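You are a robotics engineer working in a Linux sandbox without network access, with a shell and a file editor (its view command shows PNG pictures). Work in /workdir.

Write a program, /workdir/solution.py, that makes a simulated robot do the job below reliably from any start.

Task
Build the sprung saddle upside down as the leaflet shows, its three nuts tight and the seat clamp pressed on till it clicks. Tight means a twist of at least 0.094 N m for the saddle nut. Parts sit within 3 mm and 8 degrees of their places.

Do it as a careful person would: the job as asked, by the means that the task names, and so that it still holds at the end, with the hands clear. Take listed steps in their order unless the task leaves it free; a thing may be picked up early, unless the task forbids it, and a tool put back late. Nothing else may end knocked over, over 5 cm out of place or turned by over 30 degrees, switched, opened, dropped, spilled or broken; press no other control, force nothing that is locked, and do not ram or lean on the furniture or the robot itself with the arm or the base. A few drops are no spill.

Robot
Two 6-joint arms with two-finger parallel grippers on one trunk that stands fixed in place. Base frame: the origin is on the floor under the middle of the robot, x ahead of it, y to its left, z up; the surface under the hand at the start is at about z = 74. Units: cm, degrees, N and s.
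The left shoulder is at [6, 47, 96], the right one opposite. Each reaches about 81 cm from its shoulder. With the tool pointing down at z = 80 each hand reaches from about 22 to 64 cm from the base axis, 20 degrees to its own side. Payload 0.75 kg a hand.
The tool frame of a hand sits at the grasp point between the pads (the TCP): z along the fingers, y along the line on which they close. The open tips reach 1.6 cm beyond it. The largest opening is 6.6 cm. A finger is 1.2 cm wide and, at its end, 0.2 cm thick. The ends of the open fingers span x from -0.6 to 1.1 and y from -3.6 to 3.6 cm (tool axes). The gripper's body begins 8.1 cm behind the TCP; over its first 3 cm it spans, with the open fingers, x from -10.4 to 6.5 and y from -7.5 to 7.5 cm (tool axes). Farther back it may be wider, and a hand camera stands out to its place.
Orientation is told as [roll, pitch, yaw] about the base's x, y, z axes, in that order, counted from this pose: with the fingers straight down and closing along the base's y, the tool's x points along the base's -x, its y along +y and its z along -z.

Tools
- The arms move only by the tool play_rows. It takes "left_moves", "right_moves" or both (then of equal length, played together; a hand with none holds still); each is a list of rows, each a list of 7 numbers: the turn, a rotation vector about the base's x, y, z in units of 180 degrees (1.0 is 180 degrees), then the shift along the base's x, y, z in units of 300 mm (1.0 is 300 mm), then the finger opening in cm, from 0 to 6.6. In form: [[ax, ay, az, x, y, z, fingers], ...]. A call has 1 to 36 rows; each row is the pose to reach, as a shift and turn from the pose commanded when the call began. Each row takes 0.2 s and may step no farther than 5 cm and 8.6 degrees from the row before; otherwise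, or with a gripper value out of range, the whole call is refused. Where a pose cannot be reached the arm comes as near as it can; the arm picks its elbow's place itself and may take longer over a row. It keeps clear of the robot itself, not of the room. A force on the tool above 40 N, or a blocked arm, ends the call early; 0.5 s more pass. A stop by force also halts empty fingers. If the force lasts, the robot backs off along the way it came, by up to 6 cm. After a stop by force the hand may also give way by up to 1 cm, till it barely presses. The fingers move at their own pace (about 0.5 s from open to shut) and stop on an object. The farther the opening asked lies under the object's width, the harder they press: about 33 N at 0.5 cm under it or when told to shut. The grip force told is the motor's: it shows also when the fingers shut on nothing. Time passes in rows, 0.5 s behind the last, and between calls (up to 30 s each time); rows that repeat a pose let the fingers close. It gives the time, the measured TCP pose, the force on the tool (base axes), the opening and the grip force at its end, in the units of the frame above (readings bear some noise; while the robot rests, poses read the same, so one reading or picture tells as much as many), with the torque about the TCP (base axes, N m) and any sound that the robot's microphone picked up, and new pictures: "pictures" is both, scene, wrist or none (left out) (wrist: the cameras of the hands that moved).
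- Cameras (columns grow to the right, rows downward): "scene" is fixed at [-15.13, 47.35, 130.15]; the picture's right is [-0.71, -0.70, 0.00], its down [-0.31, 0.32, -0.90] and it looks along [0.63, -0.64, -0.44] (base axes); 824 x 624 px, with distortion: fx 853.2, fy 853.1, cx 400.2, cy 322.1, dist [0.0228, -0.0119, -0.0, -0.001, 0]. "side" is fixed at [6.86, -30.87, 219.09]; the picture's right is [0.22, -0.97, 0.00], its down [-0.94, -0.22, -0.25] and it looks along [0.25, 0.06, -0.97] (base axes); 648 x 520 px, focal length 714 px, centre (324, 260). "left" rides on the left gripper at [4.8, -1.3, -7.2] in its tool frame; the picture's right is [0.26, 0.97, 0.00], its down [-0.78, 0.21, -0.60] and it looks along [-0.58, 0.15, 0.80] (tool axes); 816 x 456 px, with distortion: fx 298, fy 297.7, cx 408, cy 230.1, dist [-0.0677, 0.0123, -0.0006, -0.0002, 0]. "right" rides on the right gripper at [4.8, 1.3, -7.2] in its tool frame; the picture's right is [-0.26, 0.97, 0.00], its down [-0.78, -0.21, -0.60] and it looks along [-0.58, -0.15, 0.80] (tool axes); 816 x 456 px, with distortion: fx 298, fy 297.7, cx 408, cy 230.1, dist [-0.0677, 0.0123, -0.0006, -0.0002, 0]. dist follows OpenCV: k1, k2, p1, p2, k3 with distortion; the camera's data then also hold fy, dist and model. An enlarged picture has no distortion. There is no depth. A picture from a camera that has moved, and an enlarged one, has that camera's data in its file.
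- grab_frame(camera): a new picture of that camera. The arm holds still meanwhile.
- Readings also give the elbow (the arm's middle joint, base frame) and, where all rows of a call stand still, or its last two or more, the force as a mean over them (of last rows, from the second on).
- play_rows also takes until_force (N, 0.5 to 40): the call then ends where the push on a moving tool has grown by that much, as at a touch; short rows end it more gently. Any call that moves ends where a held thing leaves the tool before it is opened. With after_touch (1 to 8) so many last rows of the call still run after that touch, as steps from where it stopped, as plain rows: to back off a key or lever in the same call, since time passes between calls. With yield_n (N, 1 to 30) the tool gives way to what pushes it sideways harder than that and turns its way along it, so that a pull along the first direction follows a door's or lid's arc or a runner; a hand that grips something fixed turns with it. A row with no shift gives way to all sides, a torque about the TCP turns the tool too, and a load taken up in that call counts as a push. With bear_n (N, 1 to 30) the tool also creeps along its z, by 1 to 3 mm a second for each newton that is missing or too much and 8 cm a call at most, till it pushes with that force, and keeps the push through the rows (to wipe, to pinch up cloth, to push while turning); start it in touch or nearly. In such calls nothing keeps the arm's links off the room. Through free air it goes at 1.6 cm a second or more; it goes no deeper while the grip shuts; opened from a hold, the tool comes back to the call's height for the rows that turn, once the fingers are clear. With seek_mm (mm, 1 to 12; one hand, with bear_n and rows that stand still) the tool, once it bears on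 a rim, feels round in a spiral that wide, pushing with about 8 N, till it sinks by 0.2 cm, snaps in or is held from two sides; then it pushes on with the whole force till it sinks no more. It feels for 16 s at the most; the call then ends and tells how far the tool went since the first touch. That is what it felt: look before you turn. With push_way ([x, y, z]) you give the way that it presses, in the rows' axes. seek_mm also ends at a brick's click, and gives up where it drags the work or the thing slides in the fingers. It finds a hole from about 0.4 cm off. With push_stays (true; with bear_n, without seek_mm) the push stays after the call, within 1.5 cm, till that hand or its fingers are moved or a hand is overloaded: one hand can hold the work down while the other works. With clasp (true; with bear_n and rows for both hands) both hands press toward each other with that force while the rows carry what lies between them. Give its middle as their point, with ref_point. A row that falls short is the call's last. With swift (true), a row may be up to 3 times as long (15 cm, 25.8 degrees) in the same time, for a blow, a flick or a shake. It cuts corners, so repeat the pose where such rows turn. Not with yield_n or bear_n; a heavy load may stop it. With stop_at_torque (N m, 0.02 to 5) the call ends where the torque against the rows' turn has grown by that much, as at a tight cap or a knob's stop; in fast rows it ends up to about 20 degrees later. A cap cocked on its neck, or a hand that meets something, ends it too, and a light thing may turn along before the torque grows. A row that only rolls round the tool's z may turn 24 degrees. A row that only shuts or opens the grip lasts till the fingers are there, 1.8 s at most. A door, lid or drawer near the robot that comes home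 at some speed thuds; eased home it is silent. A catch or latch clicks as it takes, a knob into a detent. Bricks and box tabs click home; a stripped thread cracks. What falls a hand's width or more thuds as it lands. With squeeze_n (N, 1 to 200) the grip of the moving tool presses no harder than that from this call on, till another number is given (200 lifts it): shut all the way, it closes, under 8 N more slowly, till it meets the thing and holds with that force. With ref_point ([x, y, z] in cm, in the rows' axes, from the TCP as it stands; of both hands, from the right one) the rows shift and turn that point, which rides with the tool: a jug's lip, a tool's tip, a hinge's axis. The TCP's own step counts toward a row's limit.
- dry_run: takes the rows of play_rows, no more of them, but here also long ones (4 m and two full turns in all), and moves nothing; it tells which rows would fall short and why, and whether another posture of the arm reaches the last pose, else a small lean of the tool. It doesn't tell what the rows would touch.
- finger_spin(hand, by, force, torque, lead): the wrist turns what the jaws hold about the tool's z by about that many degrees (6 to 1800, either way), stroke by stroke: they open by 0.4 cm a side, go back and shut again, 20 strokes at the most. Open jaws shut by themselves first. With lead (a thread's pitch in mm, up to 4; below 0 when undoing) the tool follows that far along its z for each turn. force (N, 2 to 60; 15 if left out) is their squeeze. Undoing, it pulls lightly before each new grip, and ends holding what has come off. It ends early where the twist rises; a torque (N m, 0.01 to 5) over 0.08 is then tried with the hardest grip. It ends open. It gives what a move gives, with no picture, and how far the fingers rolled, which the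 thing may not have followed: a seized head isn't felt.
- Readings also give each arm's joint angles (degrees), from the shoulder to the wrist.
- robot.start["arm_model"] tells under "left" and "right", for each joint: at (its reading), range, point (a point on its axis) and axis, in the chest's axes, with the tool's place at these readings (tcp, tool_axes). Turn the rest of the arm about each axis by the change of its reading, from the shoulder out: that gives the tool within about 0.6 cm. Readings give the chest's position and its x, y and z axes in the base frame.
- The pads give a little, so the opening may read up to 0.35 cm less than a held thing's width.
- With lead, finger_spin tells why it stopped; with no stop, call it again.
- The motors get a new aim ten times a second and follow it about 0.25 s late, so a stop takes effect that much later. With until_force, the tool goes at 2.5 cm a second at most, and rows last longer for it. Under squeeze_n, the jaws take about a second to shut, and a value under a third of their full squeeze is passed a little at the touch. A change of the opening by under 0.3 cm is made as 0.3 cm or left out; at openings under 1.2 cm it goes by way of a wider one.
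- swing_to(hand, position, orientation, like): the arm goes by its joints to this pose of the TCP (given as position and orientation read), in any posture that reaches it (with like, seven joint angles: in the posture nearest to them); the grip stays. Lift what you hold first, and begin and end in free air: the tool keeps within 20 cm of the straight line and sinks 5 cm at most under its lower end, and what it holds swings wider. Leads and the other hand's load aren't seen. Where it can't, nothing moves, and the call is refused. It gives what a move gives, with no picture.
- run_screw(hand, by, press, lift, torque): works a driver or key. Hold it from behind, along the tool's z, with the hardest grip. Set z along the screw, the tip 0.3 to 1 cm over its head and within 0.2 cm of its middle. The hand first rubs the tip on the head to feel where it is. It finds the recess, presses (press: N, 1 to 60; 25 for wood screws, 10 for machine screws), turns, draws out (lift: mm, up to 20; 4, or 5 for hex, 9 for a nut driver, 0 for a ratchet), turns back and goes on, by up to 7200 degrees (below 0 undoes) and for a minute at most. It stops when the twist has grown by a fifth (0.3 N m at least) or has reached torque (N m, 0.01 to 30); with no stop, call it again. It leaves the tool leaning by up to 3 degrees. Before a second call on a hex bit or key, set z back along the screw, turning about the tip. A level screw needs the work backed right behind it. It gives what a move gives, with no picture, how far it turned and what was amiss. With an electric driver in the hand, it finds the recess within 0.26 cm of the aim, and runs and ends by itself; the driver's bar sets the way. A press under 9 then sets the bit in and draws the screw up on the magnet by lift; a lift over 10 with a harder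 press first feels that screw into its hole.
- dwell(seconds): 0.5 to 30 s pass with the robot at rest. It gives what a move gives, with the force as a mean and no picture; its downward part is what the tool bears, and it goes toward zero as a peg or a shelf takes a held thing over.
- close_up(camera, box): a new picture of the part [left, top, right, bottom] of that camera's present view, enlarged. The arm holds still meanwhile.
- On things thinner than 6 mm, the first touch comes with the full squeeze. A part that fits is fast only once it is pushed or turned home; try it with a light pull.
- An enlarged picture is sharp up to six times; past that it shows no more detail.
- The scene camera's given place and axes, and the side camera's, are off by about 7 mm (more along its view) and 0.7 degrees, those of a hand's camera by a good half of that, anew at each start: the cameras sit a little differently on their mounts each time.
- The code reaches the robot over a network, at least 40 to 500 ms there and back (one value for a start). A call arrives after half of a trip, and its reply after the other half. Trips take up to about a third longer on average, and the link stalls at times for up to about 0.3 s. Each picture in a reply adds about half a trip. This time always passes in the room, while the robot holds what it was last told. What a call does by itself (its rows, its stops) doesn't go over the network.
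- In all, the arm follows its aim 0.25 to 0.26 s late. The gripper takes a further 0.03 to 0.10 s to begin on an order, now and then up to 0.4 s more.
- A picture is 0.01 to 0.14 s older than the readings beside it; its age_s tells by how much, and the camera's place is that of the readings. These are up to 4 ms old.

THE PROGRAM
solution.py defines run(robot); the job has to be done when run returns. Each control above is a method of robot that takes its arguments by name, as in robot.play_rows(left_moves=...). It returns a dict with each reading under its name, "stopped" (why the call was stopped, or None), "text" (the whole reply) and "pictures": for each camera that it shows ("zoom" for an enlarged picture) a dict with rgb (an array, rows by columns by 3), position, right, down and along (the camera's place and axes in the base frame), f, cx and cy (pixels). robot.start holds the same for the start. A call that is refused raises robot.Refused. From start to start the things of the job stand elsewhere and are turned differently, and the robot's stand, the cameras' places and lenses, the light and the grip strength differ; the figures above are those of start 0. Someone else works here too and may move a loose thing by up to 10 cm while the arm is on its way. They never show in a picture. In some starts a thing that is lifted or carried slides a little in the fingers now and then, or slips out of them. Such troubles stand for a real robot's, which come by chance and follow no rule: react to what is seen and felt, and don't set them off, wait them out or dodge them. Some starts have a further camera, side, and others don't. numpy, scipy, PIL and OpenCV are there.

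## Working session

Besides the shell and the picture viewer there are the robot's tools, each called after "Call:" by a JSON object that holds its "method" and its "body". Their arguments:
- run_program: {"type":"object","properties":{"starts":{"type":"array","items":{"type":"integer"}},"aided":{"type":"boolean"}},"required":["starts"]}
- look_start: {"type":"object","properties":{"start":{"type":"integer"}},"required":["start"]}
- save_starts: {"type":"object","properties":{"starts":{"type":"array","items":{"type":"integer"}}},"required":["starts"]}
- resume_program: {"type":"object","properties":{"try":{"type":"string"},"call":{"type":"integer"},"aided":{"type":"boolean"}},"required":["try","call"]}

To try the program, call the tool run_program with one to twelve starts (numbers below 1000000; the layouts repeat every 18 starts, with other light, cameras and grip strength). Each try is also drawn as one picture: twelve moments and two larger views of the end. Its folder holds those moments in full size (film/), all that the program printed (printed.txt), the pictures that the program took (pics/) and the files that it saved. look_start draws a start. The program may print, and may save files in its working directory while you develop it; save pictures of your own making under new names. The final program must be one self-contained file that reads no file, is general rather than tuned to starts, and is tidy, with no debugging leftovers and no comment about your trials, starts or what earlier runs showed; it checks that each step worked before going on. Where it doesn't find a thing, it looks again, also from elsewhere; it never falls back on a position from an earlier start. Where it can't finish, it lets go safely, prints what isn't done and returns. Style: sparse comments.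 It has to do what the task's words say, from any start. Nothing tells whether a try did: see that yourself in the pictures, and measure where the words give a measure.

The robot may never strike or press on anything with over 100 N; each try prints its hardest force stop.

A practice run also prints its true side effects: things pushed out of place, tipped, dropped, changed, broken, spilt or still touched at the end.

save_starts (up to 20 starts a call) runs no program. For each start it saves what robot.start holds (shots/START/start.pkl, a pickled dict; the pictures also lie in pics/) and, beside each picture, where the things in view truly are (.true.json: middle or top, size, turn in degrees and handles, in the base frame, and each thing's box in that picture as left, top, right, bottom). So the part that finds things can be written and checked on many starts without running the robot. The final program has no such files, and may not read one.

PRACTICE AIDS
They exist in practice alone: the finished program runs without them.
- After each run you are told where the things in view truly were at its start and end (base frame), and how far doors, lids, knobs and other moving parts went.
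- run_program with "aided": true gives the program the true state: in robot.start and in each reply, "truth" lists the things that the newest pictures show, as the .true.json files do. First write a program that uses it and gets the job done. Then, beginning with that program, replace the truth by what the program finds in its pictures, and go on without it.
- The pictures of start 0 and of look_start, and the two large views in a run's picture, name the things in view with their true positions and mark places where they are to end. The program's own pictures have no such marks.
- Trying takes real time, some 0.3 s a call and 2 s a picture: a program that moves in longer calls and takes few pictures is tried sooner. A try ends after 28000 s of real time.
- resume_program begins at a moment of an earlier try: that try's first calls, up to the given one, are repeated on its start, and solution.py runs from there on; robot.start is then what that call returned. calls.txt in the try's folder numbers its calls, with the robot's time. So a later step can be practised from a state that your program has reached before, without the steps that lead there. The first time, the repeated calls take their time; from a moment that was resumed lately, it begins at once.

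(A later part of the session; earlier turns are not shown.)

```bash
            return lean, frame
    return np.inf, None
'''
open(p,'w').write(s)
E
cat > src/h_job.py <<'E'


# ---------------------------------------------------------------- looking, taking and putting

AREA = np.array([[-21.0, -44], [25, 48]])


class Worker:
    def __init__(self, robot):
        self.robot, self.site = robot, Site()
        self.left, self.right = self.arms = [Arm(robot, side) for side in ("left", "right")]
        self.working, self.last_seen, self.eyes = None, None, []

    # -- getting about

    def relief(self, arm):
        return self.site.relief(arm.held, unseen=any(map(self.site.missing, KINDS)))

    def park(self, arm):
        home = inverse(inv(arm.shoulder) @ pose((28, 48 * arm.sign, 106), DOWN))
        arm.follow(route(arm, self.relief(arm), home, arm.opening), learn=False)
        self.working = None

    def engage(self, arm):
        """Gets the other arm out of this one's way."""
        if self.working not in (None, arm):
            self.park(self.working)
        self.working = arm

    def travel(self, arm, hand, opening=None):
        self.engage(arm)
        path = route(arm, self.relief(arm), arm.joints(hand), max(arm.opening, opening or 0))
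        arm.follow(path, opening=opening, learn=False)

    def settle(self, arm, hand, points, across=0.05, height=0.15, tries=8):
        """Brings the hand to a pose, until the given points of it are within the tolerances."""
        points = np.atleast_2d(points)
        targets = carry(hand, points)
        for k in range(tries):
            miss = carry(arm.hand(), points) - targets
            level, off = k and abs(miss[:, 2].mean()) < height, norm(miss[:, :2], axis=1).max()
            if level and off < across:
                return
            if level and off < 0.25:
                arm.trim_wrist(points, targets)
            else:
                arm.glide(hand)
        arm.trim *= 0.5
        if norm(carry(arm.hand(), points) - targets, axis=1).max() > 0.35 + height:
            raise Trouble(f"the {arm.side} hand does not get to its place")

    # -- finding things

    def find_board(self, arm):
        site = self.site
        if site.robot is not None:
            arm.base = site.robot @ arm.shoulder
        for x, y, yaw in ((28, 14, 0), (26, 28, 0), (30, -2, 0), (34, 10, 40), (34, 10, -40)):
            if site.robot is None:
                self.travel(arm, pose((x, y * arm.sign, 104)) @ spin(Z, yaw) @ pose(R=DOWN))
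            else:
                self.look_round(arm, grid((-10, 0, 10), (-10, 0, 10, 20), [PLATE]), 106, 1, register=False)
            if arm.mount is arm.drawn_mount:
                arm.find_mount()
            view = arm.view()
            if site.find_board(arm, view):
                return view
        raise Trouble("the saddle is nowhere to be seen")

    def look_round(self, arm, spots, height, count, need=None, register=True):
        """Looks at the spots from so many new places; need tells how much each spot still wants looking at."""
        need = np.ones(len(spots)) if need is None else need
        hands, seen = outlooks(arm, self.relief(arm), spots, height)
        eyes, views = (hands @ arm.mount)[:, :3, 3], []
        for _ in range(count):
            worth = seen @ need / (1 + 0.05 * posture_cost(arm, hands) + 0.05 * norm(arm.joints(hands) - arm.q, axis=1))
            for eye in self.eyes[-8:]:
                worth *= np.where(norm(eyes - eye, axis=1) < 5, 0.2, 1)
            if worth.any():
                k = worth.argmax()
                self.travel(arm, hands[k], WIDE)
                self.eyes.append(eyes[k])
                need *= 1 - 0.6 * seen[k]
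                views += [self.site.look(arm)] if register else []
        return views

    def survey(self, arms, low, high, height, count):
        spots = grid(*(np.arange(a, b + 1, 4) for a, b in zip(low, high)), [76])
        need = np.ones(len(spots))
        return [view for arm in arms for view in self.look_round(arm, spots, height, count, need)]

    def take_stock(self):
        for arm in self.arms:
            arm.rebase()
        self.park(self.left)
        spots = grid(*(np.arange(a, b + 1, 4) for a, b in AREA.T), [76])
        need, views = np.ones(len(spots)), []
        for arm in (self.right, self.left):
            self.find_board(arm)
            views += self.look_round(arm, spots, 103, 5, need)
        self.site.find_leaflet(views)
        self.site.find_parts(views, *AREA)

    def search(self):
        """Looks for what is missing: round where it was last seen, then everywhere from several heights."""
        site, wide = self.site, [(self.arms[::-1] if self.working is self.right else self.arms, *AREA, height, 5) for height in (100, 106)]
        near = []
        if self.last_seen is not None:
            low, high = (np.clip(self.last_seen[:2] + reach, *AREA) for reach in (-12, 12))
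            arms = sorted(self.arms, key=lambda arm: norm(arm.base[:3, 3] - self.last_seen) - 8 * (arm is self.working))
            near = [(arms[:1], low, high, 99, 4)]
        for arms, low, high, height, count in near + wide:
            if site.leaflet is None or any(map(site.missing, KINDS)):
                views = self.survey(arms, low, high, height, count)
                if site.leaflet is None:
                    site.find_leaflet(views)
                site.find_parts(views, low, high)
        for kind in filter(site.missing, KINDS):
            raise Trouble(f"a {kind.name} is nowhere to be seen")

    def lose(self, part, why):
        self.site.parts.remove(part)
        self.last_seen = part.place
        raise Trouble(f"the {part.kind.name} {why}")

    # -- measuring from close by

    def close_look(self, arm, part, margin):
        """A whole picture, which corrects the arm's model, and an enlarged one of the part."""
        whole = self.site.look(arm)
        return whole, arm.view(whole.box_round(part.place, 2 * part.kind.radius + margin))

    def sight(self, arm, part):
        """Measures a loose part."""
        whole, close = self.close_look(arm, part, 2.5)
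        self.site.refit(part, [whole], (3, 3, 10), (0.6, 0.6, 0.15))
        rest = at_rest(part)
        part.T = part.T if rest is None else rest
        if self.site.refit(part, [close], (2, 2, 5) if rest is None else (0.3, 0.3, 5), (0.2, 0.2, 0.1), (10, 6, 4, 3)) < 0.28:
            self.lose(part, "is not where it was")

    def feel_grip(self, arm):
        """Measures how the held part sits between the fingers."""
        part, kind = arm.held, arm.held.kind
        if not arm.has(kind):
            raise Trouble(f"the {kind.name} has slipped")
        views = self.close_look(arm, part, 1.5)
        hand = arm.hand()
        axes, pad, prior = hand[:3, :3], carry(hand, kind.pad), stiffness((2, 6, 2), (0.15, 0.04, 0.15), hand[:3, :3])

        def fit_from(T):
            for view, reaches in zip(views, ((8, 5, 3), (10, 6, 4, 3))):
                view.screens = view.fingers
                fit = Fit([(view, [(kind.shape, T)])], pad, prior, reaches)
                T = fit.move @ T
            return fit.score, T

        tries = [fit_from(part.T)]
        if tries[0][0] < 0.45:
            pitched = [nudged(part.T, np.r_[axes[:, 1] * pitch * DEG, 0 * Z], pad) for pitch in range(-48, 49, 6)]
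            slides = grid(np.arange(-1.2, 1.3, 0.1), [0], np.arange(-0.8, 1.5, 0.1)) @ axes.T
            tries += [fit_from(T) for _, T in best_places([Scan(views[0], 3)], kind.shape, pitched, slides, 80)[:4]]
        score, part.T = max(tries, key=lambda entry: entry[0] + 0.05 * (entry is tries[0]))
        if score < 0.2:
            raise Trouble(f"it cannot be seen how the {kind.name} sits in the fingers")
        arm.grip = inv(hand) @ part.T
        return views

    # -- taking and putting

    def pick(self, arm, part, hand, grip):
        kind, expected = part.kind, part.place
        self.travel(arm, shifted(hand, 3.5 * Z), kind.gap)
        self.sight(arm, part)
        if norm(part.place - expected) > 0.6:
            raise Trouble(f"the {kind.name} has moved")
        hand = nearest(part.T @ kind.turns @ grip, hand)
        self.settle(arm, shifted(hand, 1.2 * Z), kind.pad, 0.2, 0.4)
        self.settle(arm, shifted(hand, kind.sink / 2 * Z), kind.pad)
        if kind.sink:
            arm.glide(shifted(hand, -kind.sink * Z), learn=False)
        arm.set_fingers(0.0, squeeze_n=kind.squeeze)
        arm.play([arm.aim] * 3)
        if not arm.has(kind):
            raise Trouble(f"the fingers missed the {kind.name}")
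        arm.held, arm.grip = part, inv(arm.hand()) @ part.T
        arm.grip[1, 3] -= carry(arm.grip, kind.spot)[1]
        arm.glide(shifted(arm.hand(), 3 * Z), learn=False)
        self.feel_grip(arm)

    def aligned(self, arm, hand, T):
        """The hand pose next to the given one that puts the held part at T."""
        kind = arm.held.kind
        if kind.sides <= 2:
            return nearest(T @ kind.turns @ inv(arm.grip), hand)
        R = (hand @ arm.grip)[:3, :3]
        return pose(T[:3, 3], swing(R[:, 2], T[:3, 2] * np.sign(R[:, 2] @ T[:3, 2])) @ R) @ inv(arm.grip)

    def hand_for(self, arm, stand):
        """The best hand pose that brings the held part to the stand, or None."""
        kind = arm.held.kind
        hands = shifted(stand.T, kind.sink * Z) @ stand.turns @ inv(arm.grip)
        costs = hand_costs(arm, self.site.relief(arm.held), hands, kind.gap, stand.rise, 0.15)
        return next((hands[k] for k in np.argsort(costs) if costs[k] < np.inf and arm.clears_robot(hands[k])), None)

    def let_go(self, arm, rise):
        part, arm.held = arm.held, None
        part.T = arm.hand() @ arm.grip
        arm.set_fingers(part.kind.gap)
        arm.glide(shifted(arm.hand(), rise * Z), learn=False)

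    def set_down(self, arm, stand=None):
        """Puts the held part down at the stand, or else wherever it can be taken up well."""
        part, kind = arm.held, arm.held.kind
        hand = stand and self.hand_for(arm, stand)
        if hand is None:
            stands = sorted(relay_stands(self.arms, self.site.relief(part), kind), key=lambda stand: stand.costs.min())
            stand, hand = next(((s, hand) for s in stands if (hand := self.hand_for(arm, s)) is not None), (None, None))
        if hand is None:
            raise Trouble(f"there is no place to put the {kind.name} down")
        self.travel(arm, shifted(hand, 2.5 * Z))
        self.feel_grip(arm)
        hand = shifted(self.aligned(arm, hand, stand.T), kind.sink * Z)
        self.settle(arm, shifted(hand, 0.8 * Z), arm.grip[:3, 3], 0.4, 0.4)
        self.settle(arm, hand, arm.grip[:3, 3], 0.3, 0.12, tries=4)
        self.let_go(arm, 3.5)
        part.T = kind.laid(part.T, BOARD_TOP)
        self.sight(arm, part)

    def take(self, kind, goal):
        """Picks up a part of the kind, and tells the arm and the next stand on the way to the goal."""
        parts = [part for part in self.site.parts if part.kind is kind and not part.fitted]
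        sources = [Stand(self.arms, self.site.relief(part), kind, part.T, kind.turns) for part in parts]
        relays = []
        for _ in range(60):
            cost, n, k, grip, stand = first_leg(sources, goal, relays)
            if not relays and not cost < min(source.costs.min() for source in sources) + goal.costs.min() + 6:
                relays = relay_stands(self.arms, self.site.relief(), kind)
                cost, n, k, grip, stand = first_leg(sources, goal, relays)
            if cost == np.inf:
                break
            arm, source = self.arms[k], sources[n]
            self.engage(arm)
            ways = [(s, s.costs[k, grip].argmin()) for s in (source, stand)]
            barred = [(s, way) for s, way in ways if not arm.clears_robot(s.hands[grip, way])]
            for s, way in barred:
                s.costs[k, grip, way] = np.inf
            if not barred:
                self.pick(arm, parts[n], source.hands[grip, ways[0][1]], kind.grips[grip])
                return arm, stand
        raise Trouble(f"there is no way to bring a {kind.name}")

    def recover(self):
        """After a trouble: notes a lost part, and lifts the hand clear."""
        arm = self.working
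        if arm is None:
            return
        if arm.held:
            arm.held.T = arm.hand() @ arm.grip
        if arm.held and not arm.has(arm.held.kind):
            self.site.parts.remove(arm.held)
            self.last_seen, arm.held = arm.held.place, None
        if not arm.held:
            arm.set_fingers(min(arm.opening + 1.0, WIDE))
        relief = self.relief(arm)
        room = relief.room(arm.held.skin, 0.4) if arm.held else hand_room(relief, arm.hand(), arm.opening, 0.4)[0]
        arm.trim[:] = 0
        arm.glide(shifted(arm.hand(), np.clip(1.5 - room, 0.3, 10) * Z), learn=False)
        arm.rebase()


def nearest(hands, hand):
    return hands[norm(hands[:, :3, :3] - hand[:3, :3], axis=(1, 2)).argmin()]
E
cat > src/i_steps.py <<'E'


# ---------------------------------------------------------------- the steps

class Job(Worker):
    def persist(self, action, tries):
        for attempt in range(tries):
            try:
                if attempt:
                    self.recover()
                return action(attempt)
            except (Trouble, self.robot.Refused) as trouble:
                print(trouble)
                last = trouble
        raise Trouble(last)

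    def install(self, seat):
        part = self.persist(lambda attempt: self.mount(seat, regrip=attempt % 4 == 3), 12)
        self.persist(lambda attempt: self.check_seat(part, seat, attempt), 3)
        if seat.kind is NUT:
            self.persist(lambda attempt: self.tighten(part, seat), 4)

    def bring(self, seat, regrip):
        """Takes a part, by way of other places if need be, and carries it to over its seat."""
        kind, arm = seat.kind, self.working
        if regrip and arm and arm.held:
            self.set_down(arm)
        for _ in range(5):
            self.search()
            T = shifted(self.site.saddle @ seat.T, (max(kind.release, 0) - kind.sink) * Z)
            goal = stand = Stand(self.arms, self.site.relief(arm and arm.held), kind, T, seat.turns, seat.drop + 1,
                                 12 if kind is CLAMP else 30)
            if arm and arm.held:
                self.feel_grip(arm)
            else:
                arm, stand = self.take(kind, goal)
            hand = self.hand_for(arm, goal) if stand is goal else None
            if hand is not None:
                self.travel(arm, shifted(hand, (seat.drop + 1.7) * Z))
                return arm
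            self.set_down(arm, None if stand is goal else stand)
        raise Trouble(f"the {kind.name} could not be brought")

    def aim_at(self, arm, seat):
        """The hand pose that would put the held part on its seat, and the part's holes in the hand's frame."""
        self.site.track_saddle(self.feel_grip(arm))
        hand = self.aligned(arm, arm.hand(), self.site.saddle @ seat.T)
        return hand, carry(inv(hand) @ self.site.saddle, seat.holes)

    def lower(self, arm, hand, holes, height):
        for push in (0, 0.25):
            arm.glide(shifted(hand, (height - push) * Z), 2.5, learn=False)
            if miss(arm, hand, holes)[1] < max(height, 0) + 0.15 + 0.1 * (height > 0):
                break

    def mount(self, seat, regrip):
        """Slips a part over its studs or rails, takes it down and lets it go."""
        kind, arm = seat.kind, self.bring(seat, regrip)
        for over, across in ((0.6, 0.15), (0.35, 0.05)):
            hand, holes = self.aim_at(arm, seat)
            self.settle(arm, shifted(hand, (seat.drop + over) * Z), holes, across)
        self.lower(arm, hand, holes, max(seat.drop - 0.8, kind.release))
        hand, holes = self.aim_at(arm, seat)
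        aside, over = miss(arm, hand, holes)
        if aside > 0.3 or over > seat.drop - min(0.35, seat.drop / 2):
            raise Trouble(f"the {kind.name} did not go on")
        if over > kind.release + 0.3 and kind is not NUT:
            for height in [h for h in (seat.drop - 2.5, seat.drop - 5) if h > kind.release + 0.5] + [kind.release]:
                self.lower(arm, hand, holes, height)
        part = arm.held
        if kind is CLAMP:
            self.snap(arm, seat)
        part.fitted = True
        try:
            self.let_go(arm, np.clip(seat.drop + 1, 2, 4))
        except Trouble as trouble:
            print(trouble)
        part.T = pose(carry(self.site.saddle, seat.T[:3, 3]), part.T[:3, :3] if kind is NUT else self.site.saddle[:3, :3])
        return part

    def check_seat(self, part, seat, attempt):
        arm, site = self.working, self.site
        if attempt:
            self.look_round(arm, part.place[None], 100, 1, register=False)
        views = self.close_look(arm, part, 3)
        site.track_saddle(views)
        seen = Part(part.kind, part.T)
        site.parts.remove(part)
        score = site.refit(seen, views[1:], (3, 3, 6), (0.1, 0.1, 0.3))
        site.parts.append(part)
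        if score < 0.3 or abs(seen.place[2] - part.place[2]) > 0.25:
            raise Trouble(f"the {seat.name} is not seen in its place")

    def snap(self, arm, seat):
        """Presses the held clamp until it is heard to click."""
        for newtons in range(18, 50, 4):
            arm.press(newtons)
            clicked = any(sound in str(arm.reply.get("heard")) for sound in ("snap", "click"))
            if clicked or arm.reply[arm.side + "_ft_force"][2] > 34:
                break
        arm.play([*np.linspace(arm.aim, arm.lead(arm.q, 0), 4)[1:]])
        if not clicked:
            raise Trouble("the seat clamp did not click")

    def find_nut(self, arm, nut):
        """Measures a nut on its stud, and tells by how many degrees it is behind its believed turn."""
        site = self.site
        whole = site.look(arm)
        site.track_saddle([whole])
        close, believed, tries = arm.view(whole.box_round(nut.place, 4)), nut.T, []
        for behind in (0, 20, 40):
            nut.T = pose(nut.place) @ spin(Z, behind) @ pose(R=believed[:3, :3])
            site.refit(nut, [whole], (0.5, 0.5, 10), (0.15, 0.15, 0.1), (6, 3))
            tries.append((site.refit(nut, [close], (0.5, 0.5, 10), 0.1, (14, 8, 5, 3)), nut.T))
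            nut.T = believed
        score, T = max(tries, key=lambda entry: entry[0])
        if score < 0.25:
            raise Trouble("the nut is not seen on its stud")
        nut.T = pose(T[:3, 3]) @ spin(Z, yaw_of(T))
        return (yaw_of(T) - yaw_of(believed) + 10) % 60 - 10

    def tighten(self, nut, seat):
        """Screws a nut down stroke by stroke, until it stands still under a twist well over the one asked for."""
        lean, frame, arm = min(((*spanner_pose(arm, nut.place), arm) for arm in self.arms), key=lambda entry: entry[0])
        if frame is None:
            raise Trouble("the nut is out of reach")
        span = 300 if lean <= 10 else 120 if lean <= 22 else 60
        seated = seat.T[2, 3] - NUT_TRAVEL

        def grip(along, rise=0.0):
            """The first roll of a stroke that has the fingers on two flats, and the hand's pose for it."""
            roll = (yaw_of(frame) - yaw_of(nut.T) + span / 2 + 10) % 60 - 10 - span / 2
            height = max(nut.place[2] - 0.2, seated - 0.1 + 0.45 * np.sin(lean * DEG)) + rise
            place = nut.place[:2] + np.clip((seat.T[:3, 3] - nut.place)[:2], -0.07, 0.07)
            return roll, pose((*place, height)) @ frame @ spin(Z, roll) @ pose((-along, 0, -TIP))

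        self.travel(arm, grip(0, 2)[1], 2.3)
        twist, trial = 0.0, False
        for _ in range(20 + 3600 // span):
            behind = self.find_nut(arm, nut)
            if trial and twist > 1.5 * TIGHT and behind > 3 and nut.place[2] < seated + 0.2:
                arm.glide(shifted(arm.hand(), 2.5 * Z), learn=False)
                return
            trial = not trial and (behind > 12 or twist > TIGHT)
            roll, hand = grip(0.3 if trial else 0.08)
            self.settle(arm, hand, TIP * Z, 0.08, 0.1, tries=4)
            firm = trial or nut.place[2] < seated + 0.3
            arm.set_fingers(0.0, squeeze_n=200 if firm else 12)
            start = arm.q[5]
            twist = self.try_twist(arm) if trial else self.stroke(arm, span / 2 - roll, firm)
            turned = (arm.q[5] - start) / DEG
            nut.T = shifted(nut.T @ spin(Z, -turned), -min(PITCH * turned / 360, nut.place[2] - seated) * Z)
            arm.set_fingers(2.2)
            if not trial:
                arm.roll(-span / 2 - roll - turned + (turned + roll - span / 2) * (twist > 0) % 60 * 0)
        raise Trouble("the nut does not get tight")

    @staticmethod
    def stroke(arm, degrees, firm):
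        try:
            arm.roll(degrees, 8 if firm else 23, stop_at_torque=0.1)
        except Stopped:
            return 0.1
        return 0.0

    @staticmethod
    def try_twist(arm):
        twists = []
        for degrees in (3, 2, 2):
            arm.roll(degrees)
            twists.append(arm.twist())
        return np.mean(twists)

    def finish(self):
        arm = self.working
        if arm and arm.held:
            self.persist(lambda attempt: arm.held and self.set_down(arm), 3)
        if arm:
            self.persist(lambda attempt: self.park(arm), 3)


def miss(arm, hand, holes):
    """How far the holes are beside, and over, where they would be with the hand at that pose."""
    off = carry(arm.hand(), holes) - carry(hand, holes)
    return norm(off[:, :2], axis=1).max(), off[:, 2].max()


def yaw_of(T):
    return np.arctan2(-T[0, 1], T[1, 1]) / DEG


def run(robot):
    job, left = Job(robot), list(SEATS)
    try:
        job.take_stock()
        while left:
            job.install(left[0])
            print("done:", left.pop(0).name)
    except (Trouble, robot.Refused) as trouble:
        print(f"gave up ({trouble}); not done:", ", ".join(seat.name for seat in left))
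    try:
        job.finish()
    except Trouble as trouble:
        print(f"the hand could not be cleared ({trouble})")
E
sed -i 's/def hand_costs(arm, relief, hands, opening, rise):/def hand_costs(arm, relief, hands, opening, rise, leeway=0.0):/; s/np.where((tips > 0.05) & (body > 0.4), 2.0 \* (near < 0)/np.where((tips > 0.05 - leeway) \& (body > 0.4 - leeway), 2.0 * (near < 0) + 3.0 * (tips < 0.05)/' src/g_plan.py; grep -n leeway src/g_plan.py
python - <<'E'
import sys; sys.path.insert(0,'/workdir/dev')
from lib import *
import aid
for n in (0,1,2): print([T[:3,:3].round(2).tolist() for k,Ts in aid.true_parts(n)[0] if k is FRAME for T in Ts[:1]])
for r in (10,-10): T=FRAME.laid(spin(Y,r),0); print(r,carry(T,FRAME_EYES))
E
```

```text
18:def hand_costs(arm, relief, hands, opening, rise, leeway=0.0):
26:        cost[usable] += np.where((tips > 0.05 - leeway) & (body > 0.4 - leeway), 2.0 * (near < 0) + 3.0 * (tips < 0.05) + np.maximum(2 - body, 0), np.inf)
[[[0.26, -0.97, 0.03], [0.96, 0.26, 0.12], [-0.12, 0.0, 0.99]]]
[[[-0.77, 0.62, -0.16], [-0.6, -0.79, -0.13], [-0.21, 0.0, 0.98]]]
[[[-0.17, -0.98, -0.02], [0.98, -0.17, 0.12], [-0.12, 0.0, 0.99]]]
10 [[  0.     5.8    0.2 ]
 [  0.    -5.8    0.2 ]
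 [-16.24   0.     0.22]]
-10 [[  0.     5.8    5.74]
 [  0.    -5.8    5.74]
 [-15.27   0.     0.2 ]]
```

```bash
cd /workdir; ls; wc -l src/*.py dev/*.py; cat src/a_base.py src/b_shape.py src/c_models.py
```

```text
dev
pics
runs
shots
solution.py
src
start0
    96 src/a_base.py
   108 src/b_shape.py
   216 src/c_models.py
   193 src/d_view.py
   245 src/e_arm.py
   226 src/f_site.py
   120 src/g_plan.py
   273 src/h_job.py
   204 src/i_steps.py
    46 dev/aid.py
    41 dev/ba.py
     8 dev/c1.py
    36 dev/cam0.py
    19 dev/dbg.py
     8 dev/f1.py
    19 dev/f2.py
    39 dev/f3.py
    13 dev/f4.py
    23 dev/f5.py
    20 dev/g1.py
    54 dev/geo1.py
    10 dev/geo2.py
    16 dev/geo3.py
    49 dev/geo4.py
    16 dev/geo5.py
    10 dev/h1.py
    30 dev/k1.py
    19 dev/k2.py
    12 dev/k3.py
    20 dev/kin0.py
    20 dev/lib.py
     9 dev/m1.py
     6 dev/m2.py
    21 dev/p1.py
    57 dev/p2.py
    30 dev/p3.py
    11 dev/plot.py
    29 dev/q1.py
    11 dev/q2.py
    17 dev/r1.py
    17 dev/rec.py
    18 dev/replay.py
     5 dev/sh.py
    16 dev/vw.py
    36 dev/x0.py
    54 dev/x1.py
  2546 total
"""Builds the sprung saddle: both hand cameras locate everything by fitting shape models to edges."""
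import functools
import itertools

import cv2
import numpy as np
from scipy.interpolate import CubicSpline
from scipy.spatial import ConvexHull
from scipy.spatial.transform import Rotation

cv2.setNumThreads(1)
X, Y, Z = np.eye(3)
DEG = np.pi / 180
norm = np.linalg.norm


class Trouble(Exception):
    """A step did not work out."""


class Stopped(Trouble):
    """The robot ended a move early."""


def unit(v):
    v = np.asarray(v, float)
    return v / (norm(v, axis=-1, keepdims=True) + 1e-12)


def turn(vector):
    return Rotation.from_rotvec(vector).as_matrix()


def turn_vector(R):
    return Rotation.from_matrix(R).as_rotvec()


def pose(p=(0, 0, 0), R=None):
    T = np.eye(4)
    T[:3, 3] = p
    if R is not None:
        T[:3, :3] = R
    return T


def spin(axis, degrees):
    return pose(R=turn(np.asarray(axis, float) * degrees * DEG))


def inv(T):
    return pose(-T[:3, 3] @ T[:3, :3], T[:3, :3].T)


def carry(T, points):
    moved = np.asarray(points, float) @ np.swapaxes(T[..., :3, :3], -1, -2)
    return moved + (T[:3, 3] if T.ndim == 2 else T[..., None, :3, 3])


def shifted(T, by):
    return pose(by) @ T


def nudged(T, twist, pivot):
    """T turned by twist[:3] about the pivot and shifted by twist[3:]."""
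    R = turn(twist[:3])
    return pose(pivot - R @ pivot + twist[3:], R) @ T


def twist_between(A, B, pivot):
    D = B @ inv(A)
    return np.r_[turn_vector(D[:3, :3]), carry(D, pivot) - pivot]


def swing(a, b):
    """The shortest rotation that takes direction a to b."""
    return turn(unit(np.cross(a, b)) * np.arctan2(norm(np.cross(a, b)), np.dot(a, b)))


def angle(a, b):
    return np.arctan2(norm(np.cross(a, b)), np.dot(a, b)) / DEG


def rates(f, n, pivot):
    """The twists about the pivot that small changes of the n arguments of the pose f cause."""
    rest = f(np.zeros(n))
    return np.array([twist_between(rest, f(1e-5 * e), pivot) for e in np.eye(n)]).T / 1e-5


def stiffness(turn_sd, shift_sd, axes=np.eye(3)):
    """Information matrix of a pose that is known to so many degrees and centimetres along the axes."""
    both = np.kron(np.eye(2), axes)
    return both / np.r_[np.ones(3) * turn_sd * DEG, np.ones(3) * shift_sd] ** 2 @ both.T


def grid(xs, ys, zs):
    return np.array(list(itertools.product(xs, ys, zs)), float)


# ---------------------------------------------------------------- shapes

def spokes(axis, n):
    a = (np.arange(n)[:, None] + 0.5) * 2 * np.pi / n
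    u = unit(np.cross(axis, [0.37, 0.81, 0.45]))
    return np.cos(a) * u + np.sin(a) * np.cross(axis, u)


class Shape:
    """Rods and convex blocks that hide what is behind them, with the edges that a camera sees."""

    def __init__(self, step):
        self.step = step
        self.rods, self.blocks, self.hulls = [], [], []
        self.lines, self.flanks = np.zeros((0, 7)), np.zeros((0, 8))

    def line(self, points, weight=1.0, closed=False, step=None):
        points = np.asarray(points, float)
        if closed:
            points = np.vstack([points, points[:1]])
        way = np.r_[0, np.cumsum(norm(np.diff(points, axis=0), axis=1))]
        n = max(1, round(way[-1] / (step or self.step)))
        at = (np.arange(n) + 0.5) * way[-1] / n
        k = np.searchsorted(way, at) - 1
        along = unit(points[k + 1] - points[k])
        rows = np.c_[points[k] + along * (at - way[k])[:, None], along, np.full(n, weight)]
        self.lines = np.vstack([self.lines, rows])
        return self

    def ring(self, centre, axis, r, weight=1.0):
        out = spokes(axis, max(12, round(2 * np.pi * r / self.step)))
        self.lines = np.vstack([self.lines, np.c_[centre + r * out, np.cross(axis, out), np.full(len(out), weight)]])
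        return self

    def rod(self, a, b, r, hole=0.0, rims=(1.0, 1.0), flank=1.0):
        a, b = np.asarray(a, float), np.asarray(b, float)
        axis = unit(b - a)
        self.rods.append((a, axis, norm(b - a), r))
        self.hulls.append(np.vstack([end + r * spokes(axis, 12) for end in (a, b)]))
        for end, weight in zip((a, b), rims):
            if weight:
                self.ring(end, axis, r, weight)
            if hole:
                self.ring(end, axis, hole)
        if flank:
            n = max(1, round(norm(b - a) / self.step))
            middles = a + np.outer((np.arange(n) + 0.5) / n, b - a)
            self.flanks = np.vstack([self.flanks, np.c_[middles, np.tile([*axis, r, flank], (n, 1))]])
        return self

    def block(self, corners):
        self.blocks.append(np.unique(np.round(ConvexHull(corners).equations, 5), axis=0))
        self.hulls.append(np.asarray(corners, float))
        return self

    def prism(self, outline, by, weights=(1.0, 1.0, 1.0)):
        outline = np.asarray(outline, float)
        self.block(np.vstack([outline, outline + by]))
        for a, b in zip(outline, np.roll(outline, -1, 0)):
            for ends, weight in zip(((a, b), (a + by, b + by), (a, a + by)), weights):
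                if weight:
                    self.line(ends, weight)
        return self

    def box(self, low, high, weights=(1.0, 1.0, 1.0)):
        (x0, y0, z0), (x1, y1, z1) = low, high
        return self.prism([[x0, y0, z0], [x1, y0, z0], [x1, y1, z0], [x0, y1, z0]], Z * (z1 - z0), weights)

    @functools.cache
    def skin(self, gap):
        """Points about that far apart all over the shape."""
        points = np.vstack([np.linspace(a, b, int(norm(b - a) / gap) + 2)
                            for hull in self.hulls for a, b in itertools.combinations(hull[::1 + len(hull) // 24], 2)])
        return np.vstack([points[np.unique(np.round(points / gap), axis=0, return_index=True)[1]], self.hulls[0]])

    def edges(self, eye):
        """Rows of point, tangent and weight, with the flanks of rods as seen from the eye."""
        middle, axis, r, weight = np.split(self.flanks, [3, 6, 7], axis=1)
        out = eye - middle
        out -= axis * (out * axis).sum(1, keepdims=True)
        lean = np.minimum(r / (norm(out, axis=1, keepdims=True) + 1e-9), 1)
        out = unit(out)
        side = np.cross(axis, out) * np.sqrt(1 - lean ** 2)
        return np.vstack([self.lines] + [np.c_[middle + r * (out * lean + s * side), axis, weight] for s in (1, -1)])

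    def hides(self, points, eye, grow=-0.02):
        """Which points cannot be seen from the eye."""
        way = eye - points
        hidden = np.zeros(len(points), bool)
        for a, axis, length, r in self.rods:
            h, dh = (points - a) @ axis, way @ axis
            p, d = points - a - np.outer(h, axis), way - np.outer(dh, axis)
            A, B = (d * d).sum(1) + 1e-12, (p * d).sum(1)
            root = B * B - A * ((p * p).sum(1) - (r + grow) ** 2)
            half = np.sqrt(np.maximum(root, 0))
            dh = np.where(abs(dh) < 1e-9, 1e-9, dh)
            t0, t1 = (-grow - h) / dh, (length + grow - h) / dh
            enter = np.maximum(np.maximum((-B - half) / A, np.minimum(t0, t1)), 0)
            leave = np.minimum(np.minimum((-B + half) / A, np.maximum(t0, t1)), 1)
            hidden |= (root > 0) & (enter < leave)
        for planes in self.blocks:
            rate = way @ planes[:, :3].T
            t = -(points @ planes[:, :3].T + planes[:, 3] - grow) / np.where(abs(rate) < 1e-9, 1e-9, rate)
            outward = rate > -1e-9
            hidden |= np.where(outward, 0, t).max(1, initial=0) < np.where(outward, t, 1).min(1, initial=1)
        return hidden


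# ---------------------------------------------------------------- models
# Everything is placed in the board's frame: its middle is the origin, heights count from the floor.

TABLE, BOARD_TOP, PLATE, TIP, WIDE = 74.0, 74.9, 78.5, 1.6, 6.6
DOWN = np.diag([-1.0, 1, -1])
STUDS = {"left": np.array([7.2, 6.8, 86.1]), "right": np.array([7.2, -4.8, 86.1]), "nose": np.array([-8.8, 1.0, 83.1])}
NUT_PEGS = [np.array([-10.5, y, 75.7]) for y in (18.0, 23.5, 29.0)]
WASHER_PEGS = [np.array([-3.5, y, 75.7]) for y in (23.5, 29.0)]


def finger(side):
    def corner(front, outer, z):
        back = TIP - z
        return np.array([0.87 + 0.204 * back if front else -0.12 - 0.338 * back,
                         side * (0.092 * back + outer * (0.146 + 0.336 * back)), z])

    shape = Shape(0.15).block([corner(front, outer, z) for front in (0, 1) for outer in (0, 1) for z in (TIP, -5)])
    shape.block(grid((-2.9, 2.75), (side * 0.6, side * 2.6), (-5, -8)))
    shape.line([corner(0, 0, -4), corner(0, 0, TIP)]).line([corner(1, 1, TIP), corner(1, 1, -3.8)])
    shape.line([corner(0, 0, TIP), corner(1, 0, TIP), corner(1, 1, TIP)], step=0.05)
    return shape.rod((1.91, side * 0.6, -5.02), (1.91, side * 2.55, -5.02), 0.89, rims=(0, 0.3))


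def fingers(opening, T=np.eye(4)):
    return [(shape, T @ pose((0, side * opening / 2, 0))) for side, shape in FINGERS.items()]


def gripper_body():
    shape = Shape(1.0)
    for spans in (((-3, 3), (-7.5, 7.5), (-7.2, -11)), ((-10.6, 0), (-2.6, 2.6), (-9.8, -16)),
                  ((2, 6.8), (-3, 3), (-6.3, -10)), ((-3.5, 3.5), (-3.5, 3.5), (-11, -23))):
        shape.block(grid(*spans))
    return shape


def hexagon(r):
    return r * np.array([[np.cos(a), np.sin(a), 0] for a in np.arange(6) * 60 * DEG])


def board():
    shape = Shape(0.3).block(grid((-15, 15), (-32.5, 32.5), (TABLE, BOARD_TOP)))
    shape.line([(x, y, BOARD_TOP) for x, y in ((-15, -32.5), (15, -32.5), (15, 32.5), (-15, 32.5))], closed=True, step=0.5)
    pegs = [(x, 1 + side * y, 76.83, 0.58) for x, y in ((11.5, 8.76), (1.41, 7.89), (-11.46, 2.72)) for side in (1, -1)]
    pegs += [(*peg, 0.55) for peg in NUT_PEGS] + [(*peg, 0.7) for peg in WASHER_PEGS]
    for x, y, z, r in pegs:
        shape.rod((x, y, BOARD_TOP), (x, y, z), r, rims=(1, 0.3))
    for x, y, z in ((9.7, -17.7, 78.5), (9.7, -29.3, 78.5), (-6.3, -23.5, 75.7)):
        shape.rod((x, y, BOARD_TOP), (x, y, z), 0.8).rod((x, y, z), (x, y, z + 0.4), 0.37, rims=(0, 0.5), flank=0)
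    return shape


def saddle():
    shape = Shape(0.2)
    rivets = [(10.73, 5.2), (10.85, -1.88), (9.51, 9.22), (9.81, -6.82), (7.39, 9.75), (8.03, -7.83), (3.49, 8.0),
              (4.3, -6.61), (-0.89, 4.43), (0.04, -3.22), (-5.76, 2.42), (-4.86, -0.64), (-9.52, 2.04), (-8.9, -0.1),
              (-11.25, 1.67), (-11.08, 0.24)]
    for x, y in rivets:
        shape.ring(np.array([x, y, 78.63]), Z, 0.26)
    for top in STUDS.values():
        shape.rod((*top[:2], PLATE), top - 0.1 * Z, 0.4, rims=(0.3, 0), flank=0.5).ring(top, Z, 0.31)
    for a, b in (((-6.6, 1), (4, 1)), ((-1, 2.58), (4, 4.42)), ((-1, -0.58), (4, -2.42)), ((10, 3.8), (10, -1.8))):
        for side in (0.3, -0.3):
            shape.line(np.c_[[a, b], [PLATE, PLATE]] + side * np.cross(Z, unit([*np.subtract(b, a), 0])), 0.3, step=0.4)
    half = np.array([(11.43, 0), (11.34, 2.72), (11.04, 5.5), (10.52, 7.45), (9.77, 8.8), (8.37, 9.5), (6.71, 9.42),
                     (4.82, 8.84), (2.89, 7.65), (0.88, 6.08), (-1.06, 4.45), (-2.77, 3.25), (-4.67, 2.52),
                     (-6.79, 2.03), (-9.16, 1.84), (-10.97, 1.62), (-12.04, 1.15), (-12.58, 0)])
    knots = np.vstack([half, half[-2::-1] * [1, -1]]) + [0.22, 1.0]
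    way = np.r_[0, np.cumsum(norm(np.diff(knots, axis=0), axis=1) ** 0.5)]
    rim, at = CubicSpline(way, knots, bc_type="periodic"), np.linspace(0, way[-1], 160, endpoint=False)

    def loop(out, z):
        return np.c_[rim(at) + out * unit(rim(at, 1))[:, ::-1] * [1, -1], np.full(len(at), z)]

    shape.line(loop(0, 79.28), closed=True, step=0.4).line(loop(0.29, 79.28), 0.5, closed=True, step=0.4)
    loops = np.array([loop(0.08, PLATE), loop(0.08, 79.25), loop(0.24, 79.25), loop(0.5, 76.5)])
    for i in range(0, len(at), 5):
        shape.block(loops[:, [i, (i + 5) % len(at)]].reshape(-1, 3))
    for outline in (((11.2, 6), (8.2, 9.3), (5.2, 8.5), (-2.3, 3)), ((-2, 2.3), (-12, 1.5))):
        shape.block([(x, 1 + side * y, z) for x, y in outline for side in (1, -1) for z in (75.5, PLATE)])
    return shape


def leaflet():
    face = np.array([[-9.65, -21, TABLE], [-9.65, 21, TABLE], [3.75, 21, 100.5], [3.75, -21, 100.5]])
    shape = Shape(0.8).line(face, closed=True)
    for low, high in itertools.pairwise(np.linspace(0, 1, 14)):
        front = np.vstack([face[:2] + u * (face[:1:-1] - face[:2]) for u in (low, high)])
        shape.block(np.vstack([front, front * [0, 1, 1] + 9.65 * X]))
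    return shape


def rail_frame():
    shape = Shape(0.2).box((-0.58, -4.8, 0.08), (0.58, 4.8, 0.42), (0.5, 1, 0))
    for eye in FRAME_EYES:
        shape.rod(eye, eye + 0.5 * Z, 1.17, 0.48)
    rail = np.array([(0, 3.44, 0.26), (-1.3, 2.88, 0.3), (-2.6, 2.42, 0.29), (-4, 2.22, 0.29), (-10.7, 2.2, 0.29),
                     (-11.8, 2.15, -0.23), (-13, 1.93, -1.12), (-14.1, 1.45, -2.14), (-15.1, 0.91, -2.46)])
    for side in (1, -1):
        for a, b in itertools.pairwise(rail * [1, side, 1]):
            shape.rod(a, b, 0.32, rims=(0, 0))
        for x in (-6.17, -8.61):
            shape.rod((x - 0.09, side * 2.2, 0.29), (x + 0.09, side * 2.2, 0.29), 0.52, rims=(0.5, 0.5))
    return shape


def seat_clamp():
    shape = Shape(0.15).box((-0.98, -2.97, -0.77), (0.98, 2.97, -0.24)).rod(-0.24 * Z, 1.75 * Z, 1.45)
    shape.ring(1.75 * Z, Z, 1.11)
    for side in (1, -1):
        jaw = [(-0.98, side * y, z) for y, z in ((2.98, -0.77), (2.98, -1.72), (2.77, -1.72), (2.63, -1.43), (2.63, -0.77))]
        shape.prism(jaw, 1.96 * X, (1, 1, 0.5))
        shape.prism(hexagon(0.66)[:, [1, 2, 0]] + [0, side * 3.11, -0.97], side * 0.33 * Y, (0.5, 0.5, 0.5))
    return shape


def coil_spring():
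    shape = Shape(0.15).rod(-2.2 * Z, 2.2 * Z, 1.77, rims=(0, 0), flank=0.5)
    for side in (1, -1):
        shape.rod(side * 2.28 * Z, side * 2.5 * Z, 1.69, rims=(0.4, 1), flank=0).ring(side * 2.5 * Z, Z, 0.49, 1.5)
    return shape


def hex_nut():
    shape = Shape(0.08).prism(hexagon(0.755) - 0.32 * Z, 0.64 * Z, (1, 1, 0.5))
    return shape.ring(0.32 * Z, Z, 0.42).ring(-0.32 * Z, Z, 0.42)


def disc(r, height, hole, step):
    return Shape(step).rod(-height / 2 * Z, height / 2 * Z, r, hole, flank=height > 0.5)


FINGERS = {side: finger(side) for side in (1, -1)}
FRAME_EYES = np.array([(0, 5.8, 0), (0, -5.8, 0), (-16, 0, -2.8)])
BODY, BOARD, SADDLE, LEAFLET = gripper_body(), board(), saddle(), leaflet()


class Kind:
    """A kind of part. It is gripped across its y, with a point of the pads (so far behind their ends) at its spot.

    sides: how many ways round it can be gripped; rests: its pitch when it lies on a floor;
    release: how far over its seat it is let go; sink: how far the fingers go on past the planned grip.
    """

    def __init__(self, name, shape, count, width, spot, behind, sides, rests, release, squeeze=15, sink=0.0):
        self.name, self.shape, self.count, self.width = name, shape, count, width
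        self.release, self.squeeze, self.sink = release, squeeze, sink
        self.spot, self.pad = np.array(spot, float), np.array([0.38, 0, TIP - behind])
        self.round, self.gap = sides > 6, min(width + 1.2, WIDE)
        self.turns = np.array([spin(Z, a) @ spin(Y, b) for a in np.arange(sides) * 360 / sides
                               for b in (0, 180)[:1 + (sides > 2)]])
        self.corners = np.vstack(shape.hulls)
        self.middle = (self.corners.min(0) + self.corners.max(0)) / 2
        self.radius = norm(self.corners - self.middle, axis=1).max()
        self.sides, self.rests = sides, rests
        self.grips = np.array([self.grip(lean) for lean in (0, 12, 25, 35, 45, 65, 90, -12, -25, -35, -45, -65)])

    def grip(self, lean):
        """The hand's pose in the part's frame. Flat parts are taken with the lower corner of the fingers' ends."""
        flat = self.pad[2] == TIP
        along = flat * 0.3 * np.clip(lean / 25, -1, 1)
        raised = self.spot + flat * (0.5 - abs(along)) * abs(np.sin(lean * DEG)) * Z
        return pose(raised) @ spin(Y, lean) @ pose(R=DOWN) @ pose(along * X - self.pad)

    def laid(self, T, floor):
        return shifted(T, (floor - carry(T, self.corners)[:, 2].min()) * Z)

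    def postures(self, step, rests=None):
        """The ways that it can lie on a floor at height 0, with its middle over the origin."""
        for rest in rests or self.rests:
            period = 360 / self.sides if rest == 0 else 180 if self.round else 360
            for yaw in [0] if self.round and rest == 0 else np.arange(0, period, step):
                yield self.laid(spin(Z, yaw) @ spin(Y, rest) @ pose(-self.middle), 0)


CUSHION = Kind("cushion", disc(2, 0.8, 0.5, 0.2), 2, 4.0, (0, 0, -0.2), 0, 24, [0], 0.5, squeeze=10)
SPRING = Kind("spring", coil_spring(), 2, 3.54, (0, 0, 1.2), 0.4, 24, [0, 90], 0.25)
SPACER = Kind("spacer", disc(1, 3, 0.45, 0.12), 1, 2.0, (0, 0, 0.6), 0.4, 24, [0, 90], 0.25)
WASHER = Kind("washer", disc(0.97, 0.2, 0.46, 0.1), 2, 1.94, (0, 0, -0.03), 0, 24, [0], 0.55, sink=0.25)
NUT = Kind("nut", hex_nut(), 3, 1.31, (0, 0, -0.2), 0, 6, [0], -0.1)
FRAME = Kind("rail frame", rail_frame(), 1, 5.04, (-7.4, 0, 0.29), 0.6, 1, [-10], 0.25, squeeze=30)
CLAMP = Kind("seat clamp", seat_clamp(), 1, 2.9, (0, 0, 0.65), 0.4, 2, [0, 90, 73], 0.1, squeeze=30)
FRAME.grips = np.array([pose((x, 0, 0.29)) @ spin(Z, yaw) @ pose(-FRAME.spot) @ FRAME.grip(lean)
                        for x in (-7.4, -4.8) for yaw in (0, 180) for lean in (0, 15, -15, 30, -30)])
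KINDS = FRAME, SPRING, CLAMP, CUSHION, SPACER, WASHER, NUT
ROBOT = Shape(1.0).block(grid((-20, 17), (-70, 70), (TABLE, 83.5)))
ANY_PART = Shape(1.0).block(grid((-25, 45), (-70, 70), (TABLE, 80)))
ANY_LEAFLET = Shape(1.0).block(grid((22, 45), (-40, 45), (TABLE, 102)))
ANY_WAY = np.array([spin(Z, yaw) for yaw in range(0, 360, 15)])


class Seat:
    """A part's place on the saddle. Its holes meet their studs when it is `drop` over that place."""

    def __init__(self, name, kind, place, holes, drop):
        self.name, self.kind, self.T, self.drop = name, kind, pose(place), drop
        self.holes = carry(self.T, holes)
        self.turns = ANY_WAY if kind is NUT else kind.turns


def on_stud(kind, stud, z):
    top, under = STUDS[stud], kind.corners[:, 2].min()
    return Seat(f"{kind.name} on the {stud} stud", kind, (*top[:2], z), [under * Z], top[2] - z - under)


# A nut slips over the plain end of its stud, and is screwed down from there.
NUT_TRAVEL, PITCH, TIGHT = 0.72, 0.125, 0.094
SEATS = [
    *(on_stud(kind, stud, z) for kind, z in ((CUSHION, 78.9), (SPRING, 81.8)) for stud in ("right", "left")),
    on_stud(SPACER, "nose", 80.0),
    Seat("rail frame", FRAME, (7.2, 1, 84.3), FRAME_EYES, 1.8),
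    *(on_stud(WASHER, stud, 84.9) for stud in ("right", "left")),
    *(on_stud(NUT, stud, STUDS[stud][2] - 0.06) for stud in ("left", "right", "nose")),
    Seat("seat clamp", CLAMP, (-0.19, 1, 85.68), [(0, 2.7, -1.72), (0, -2.7, -1.72)], 1.0),
]
```

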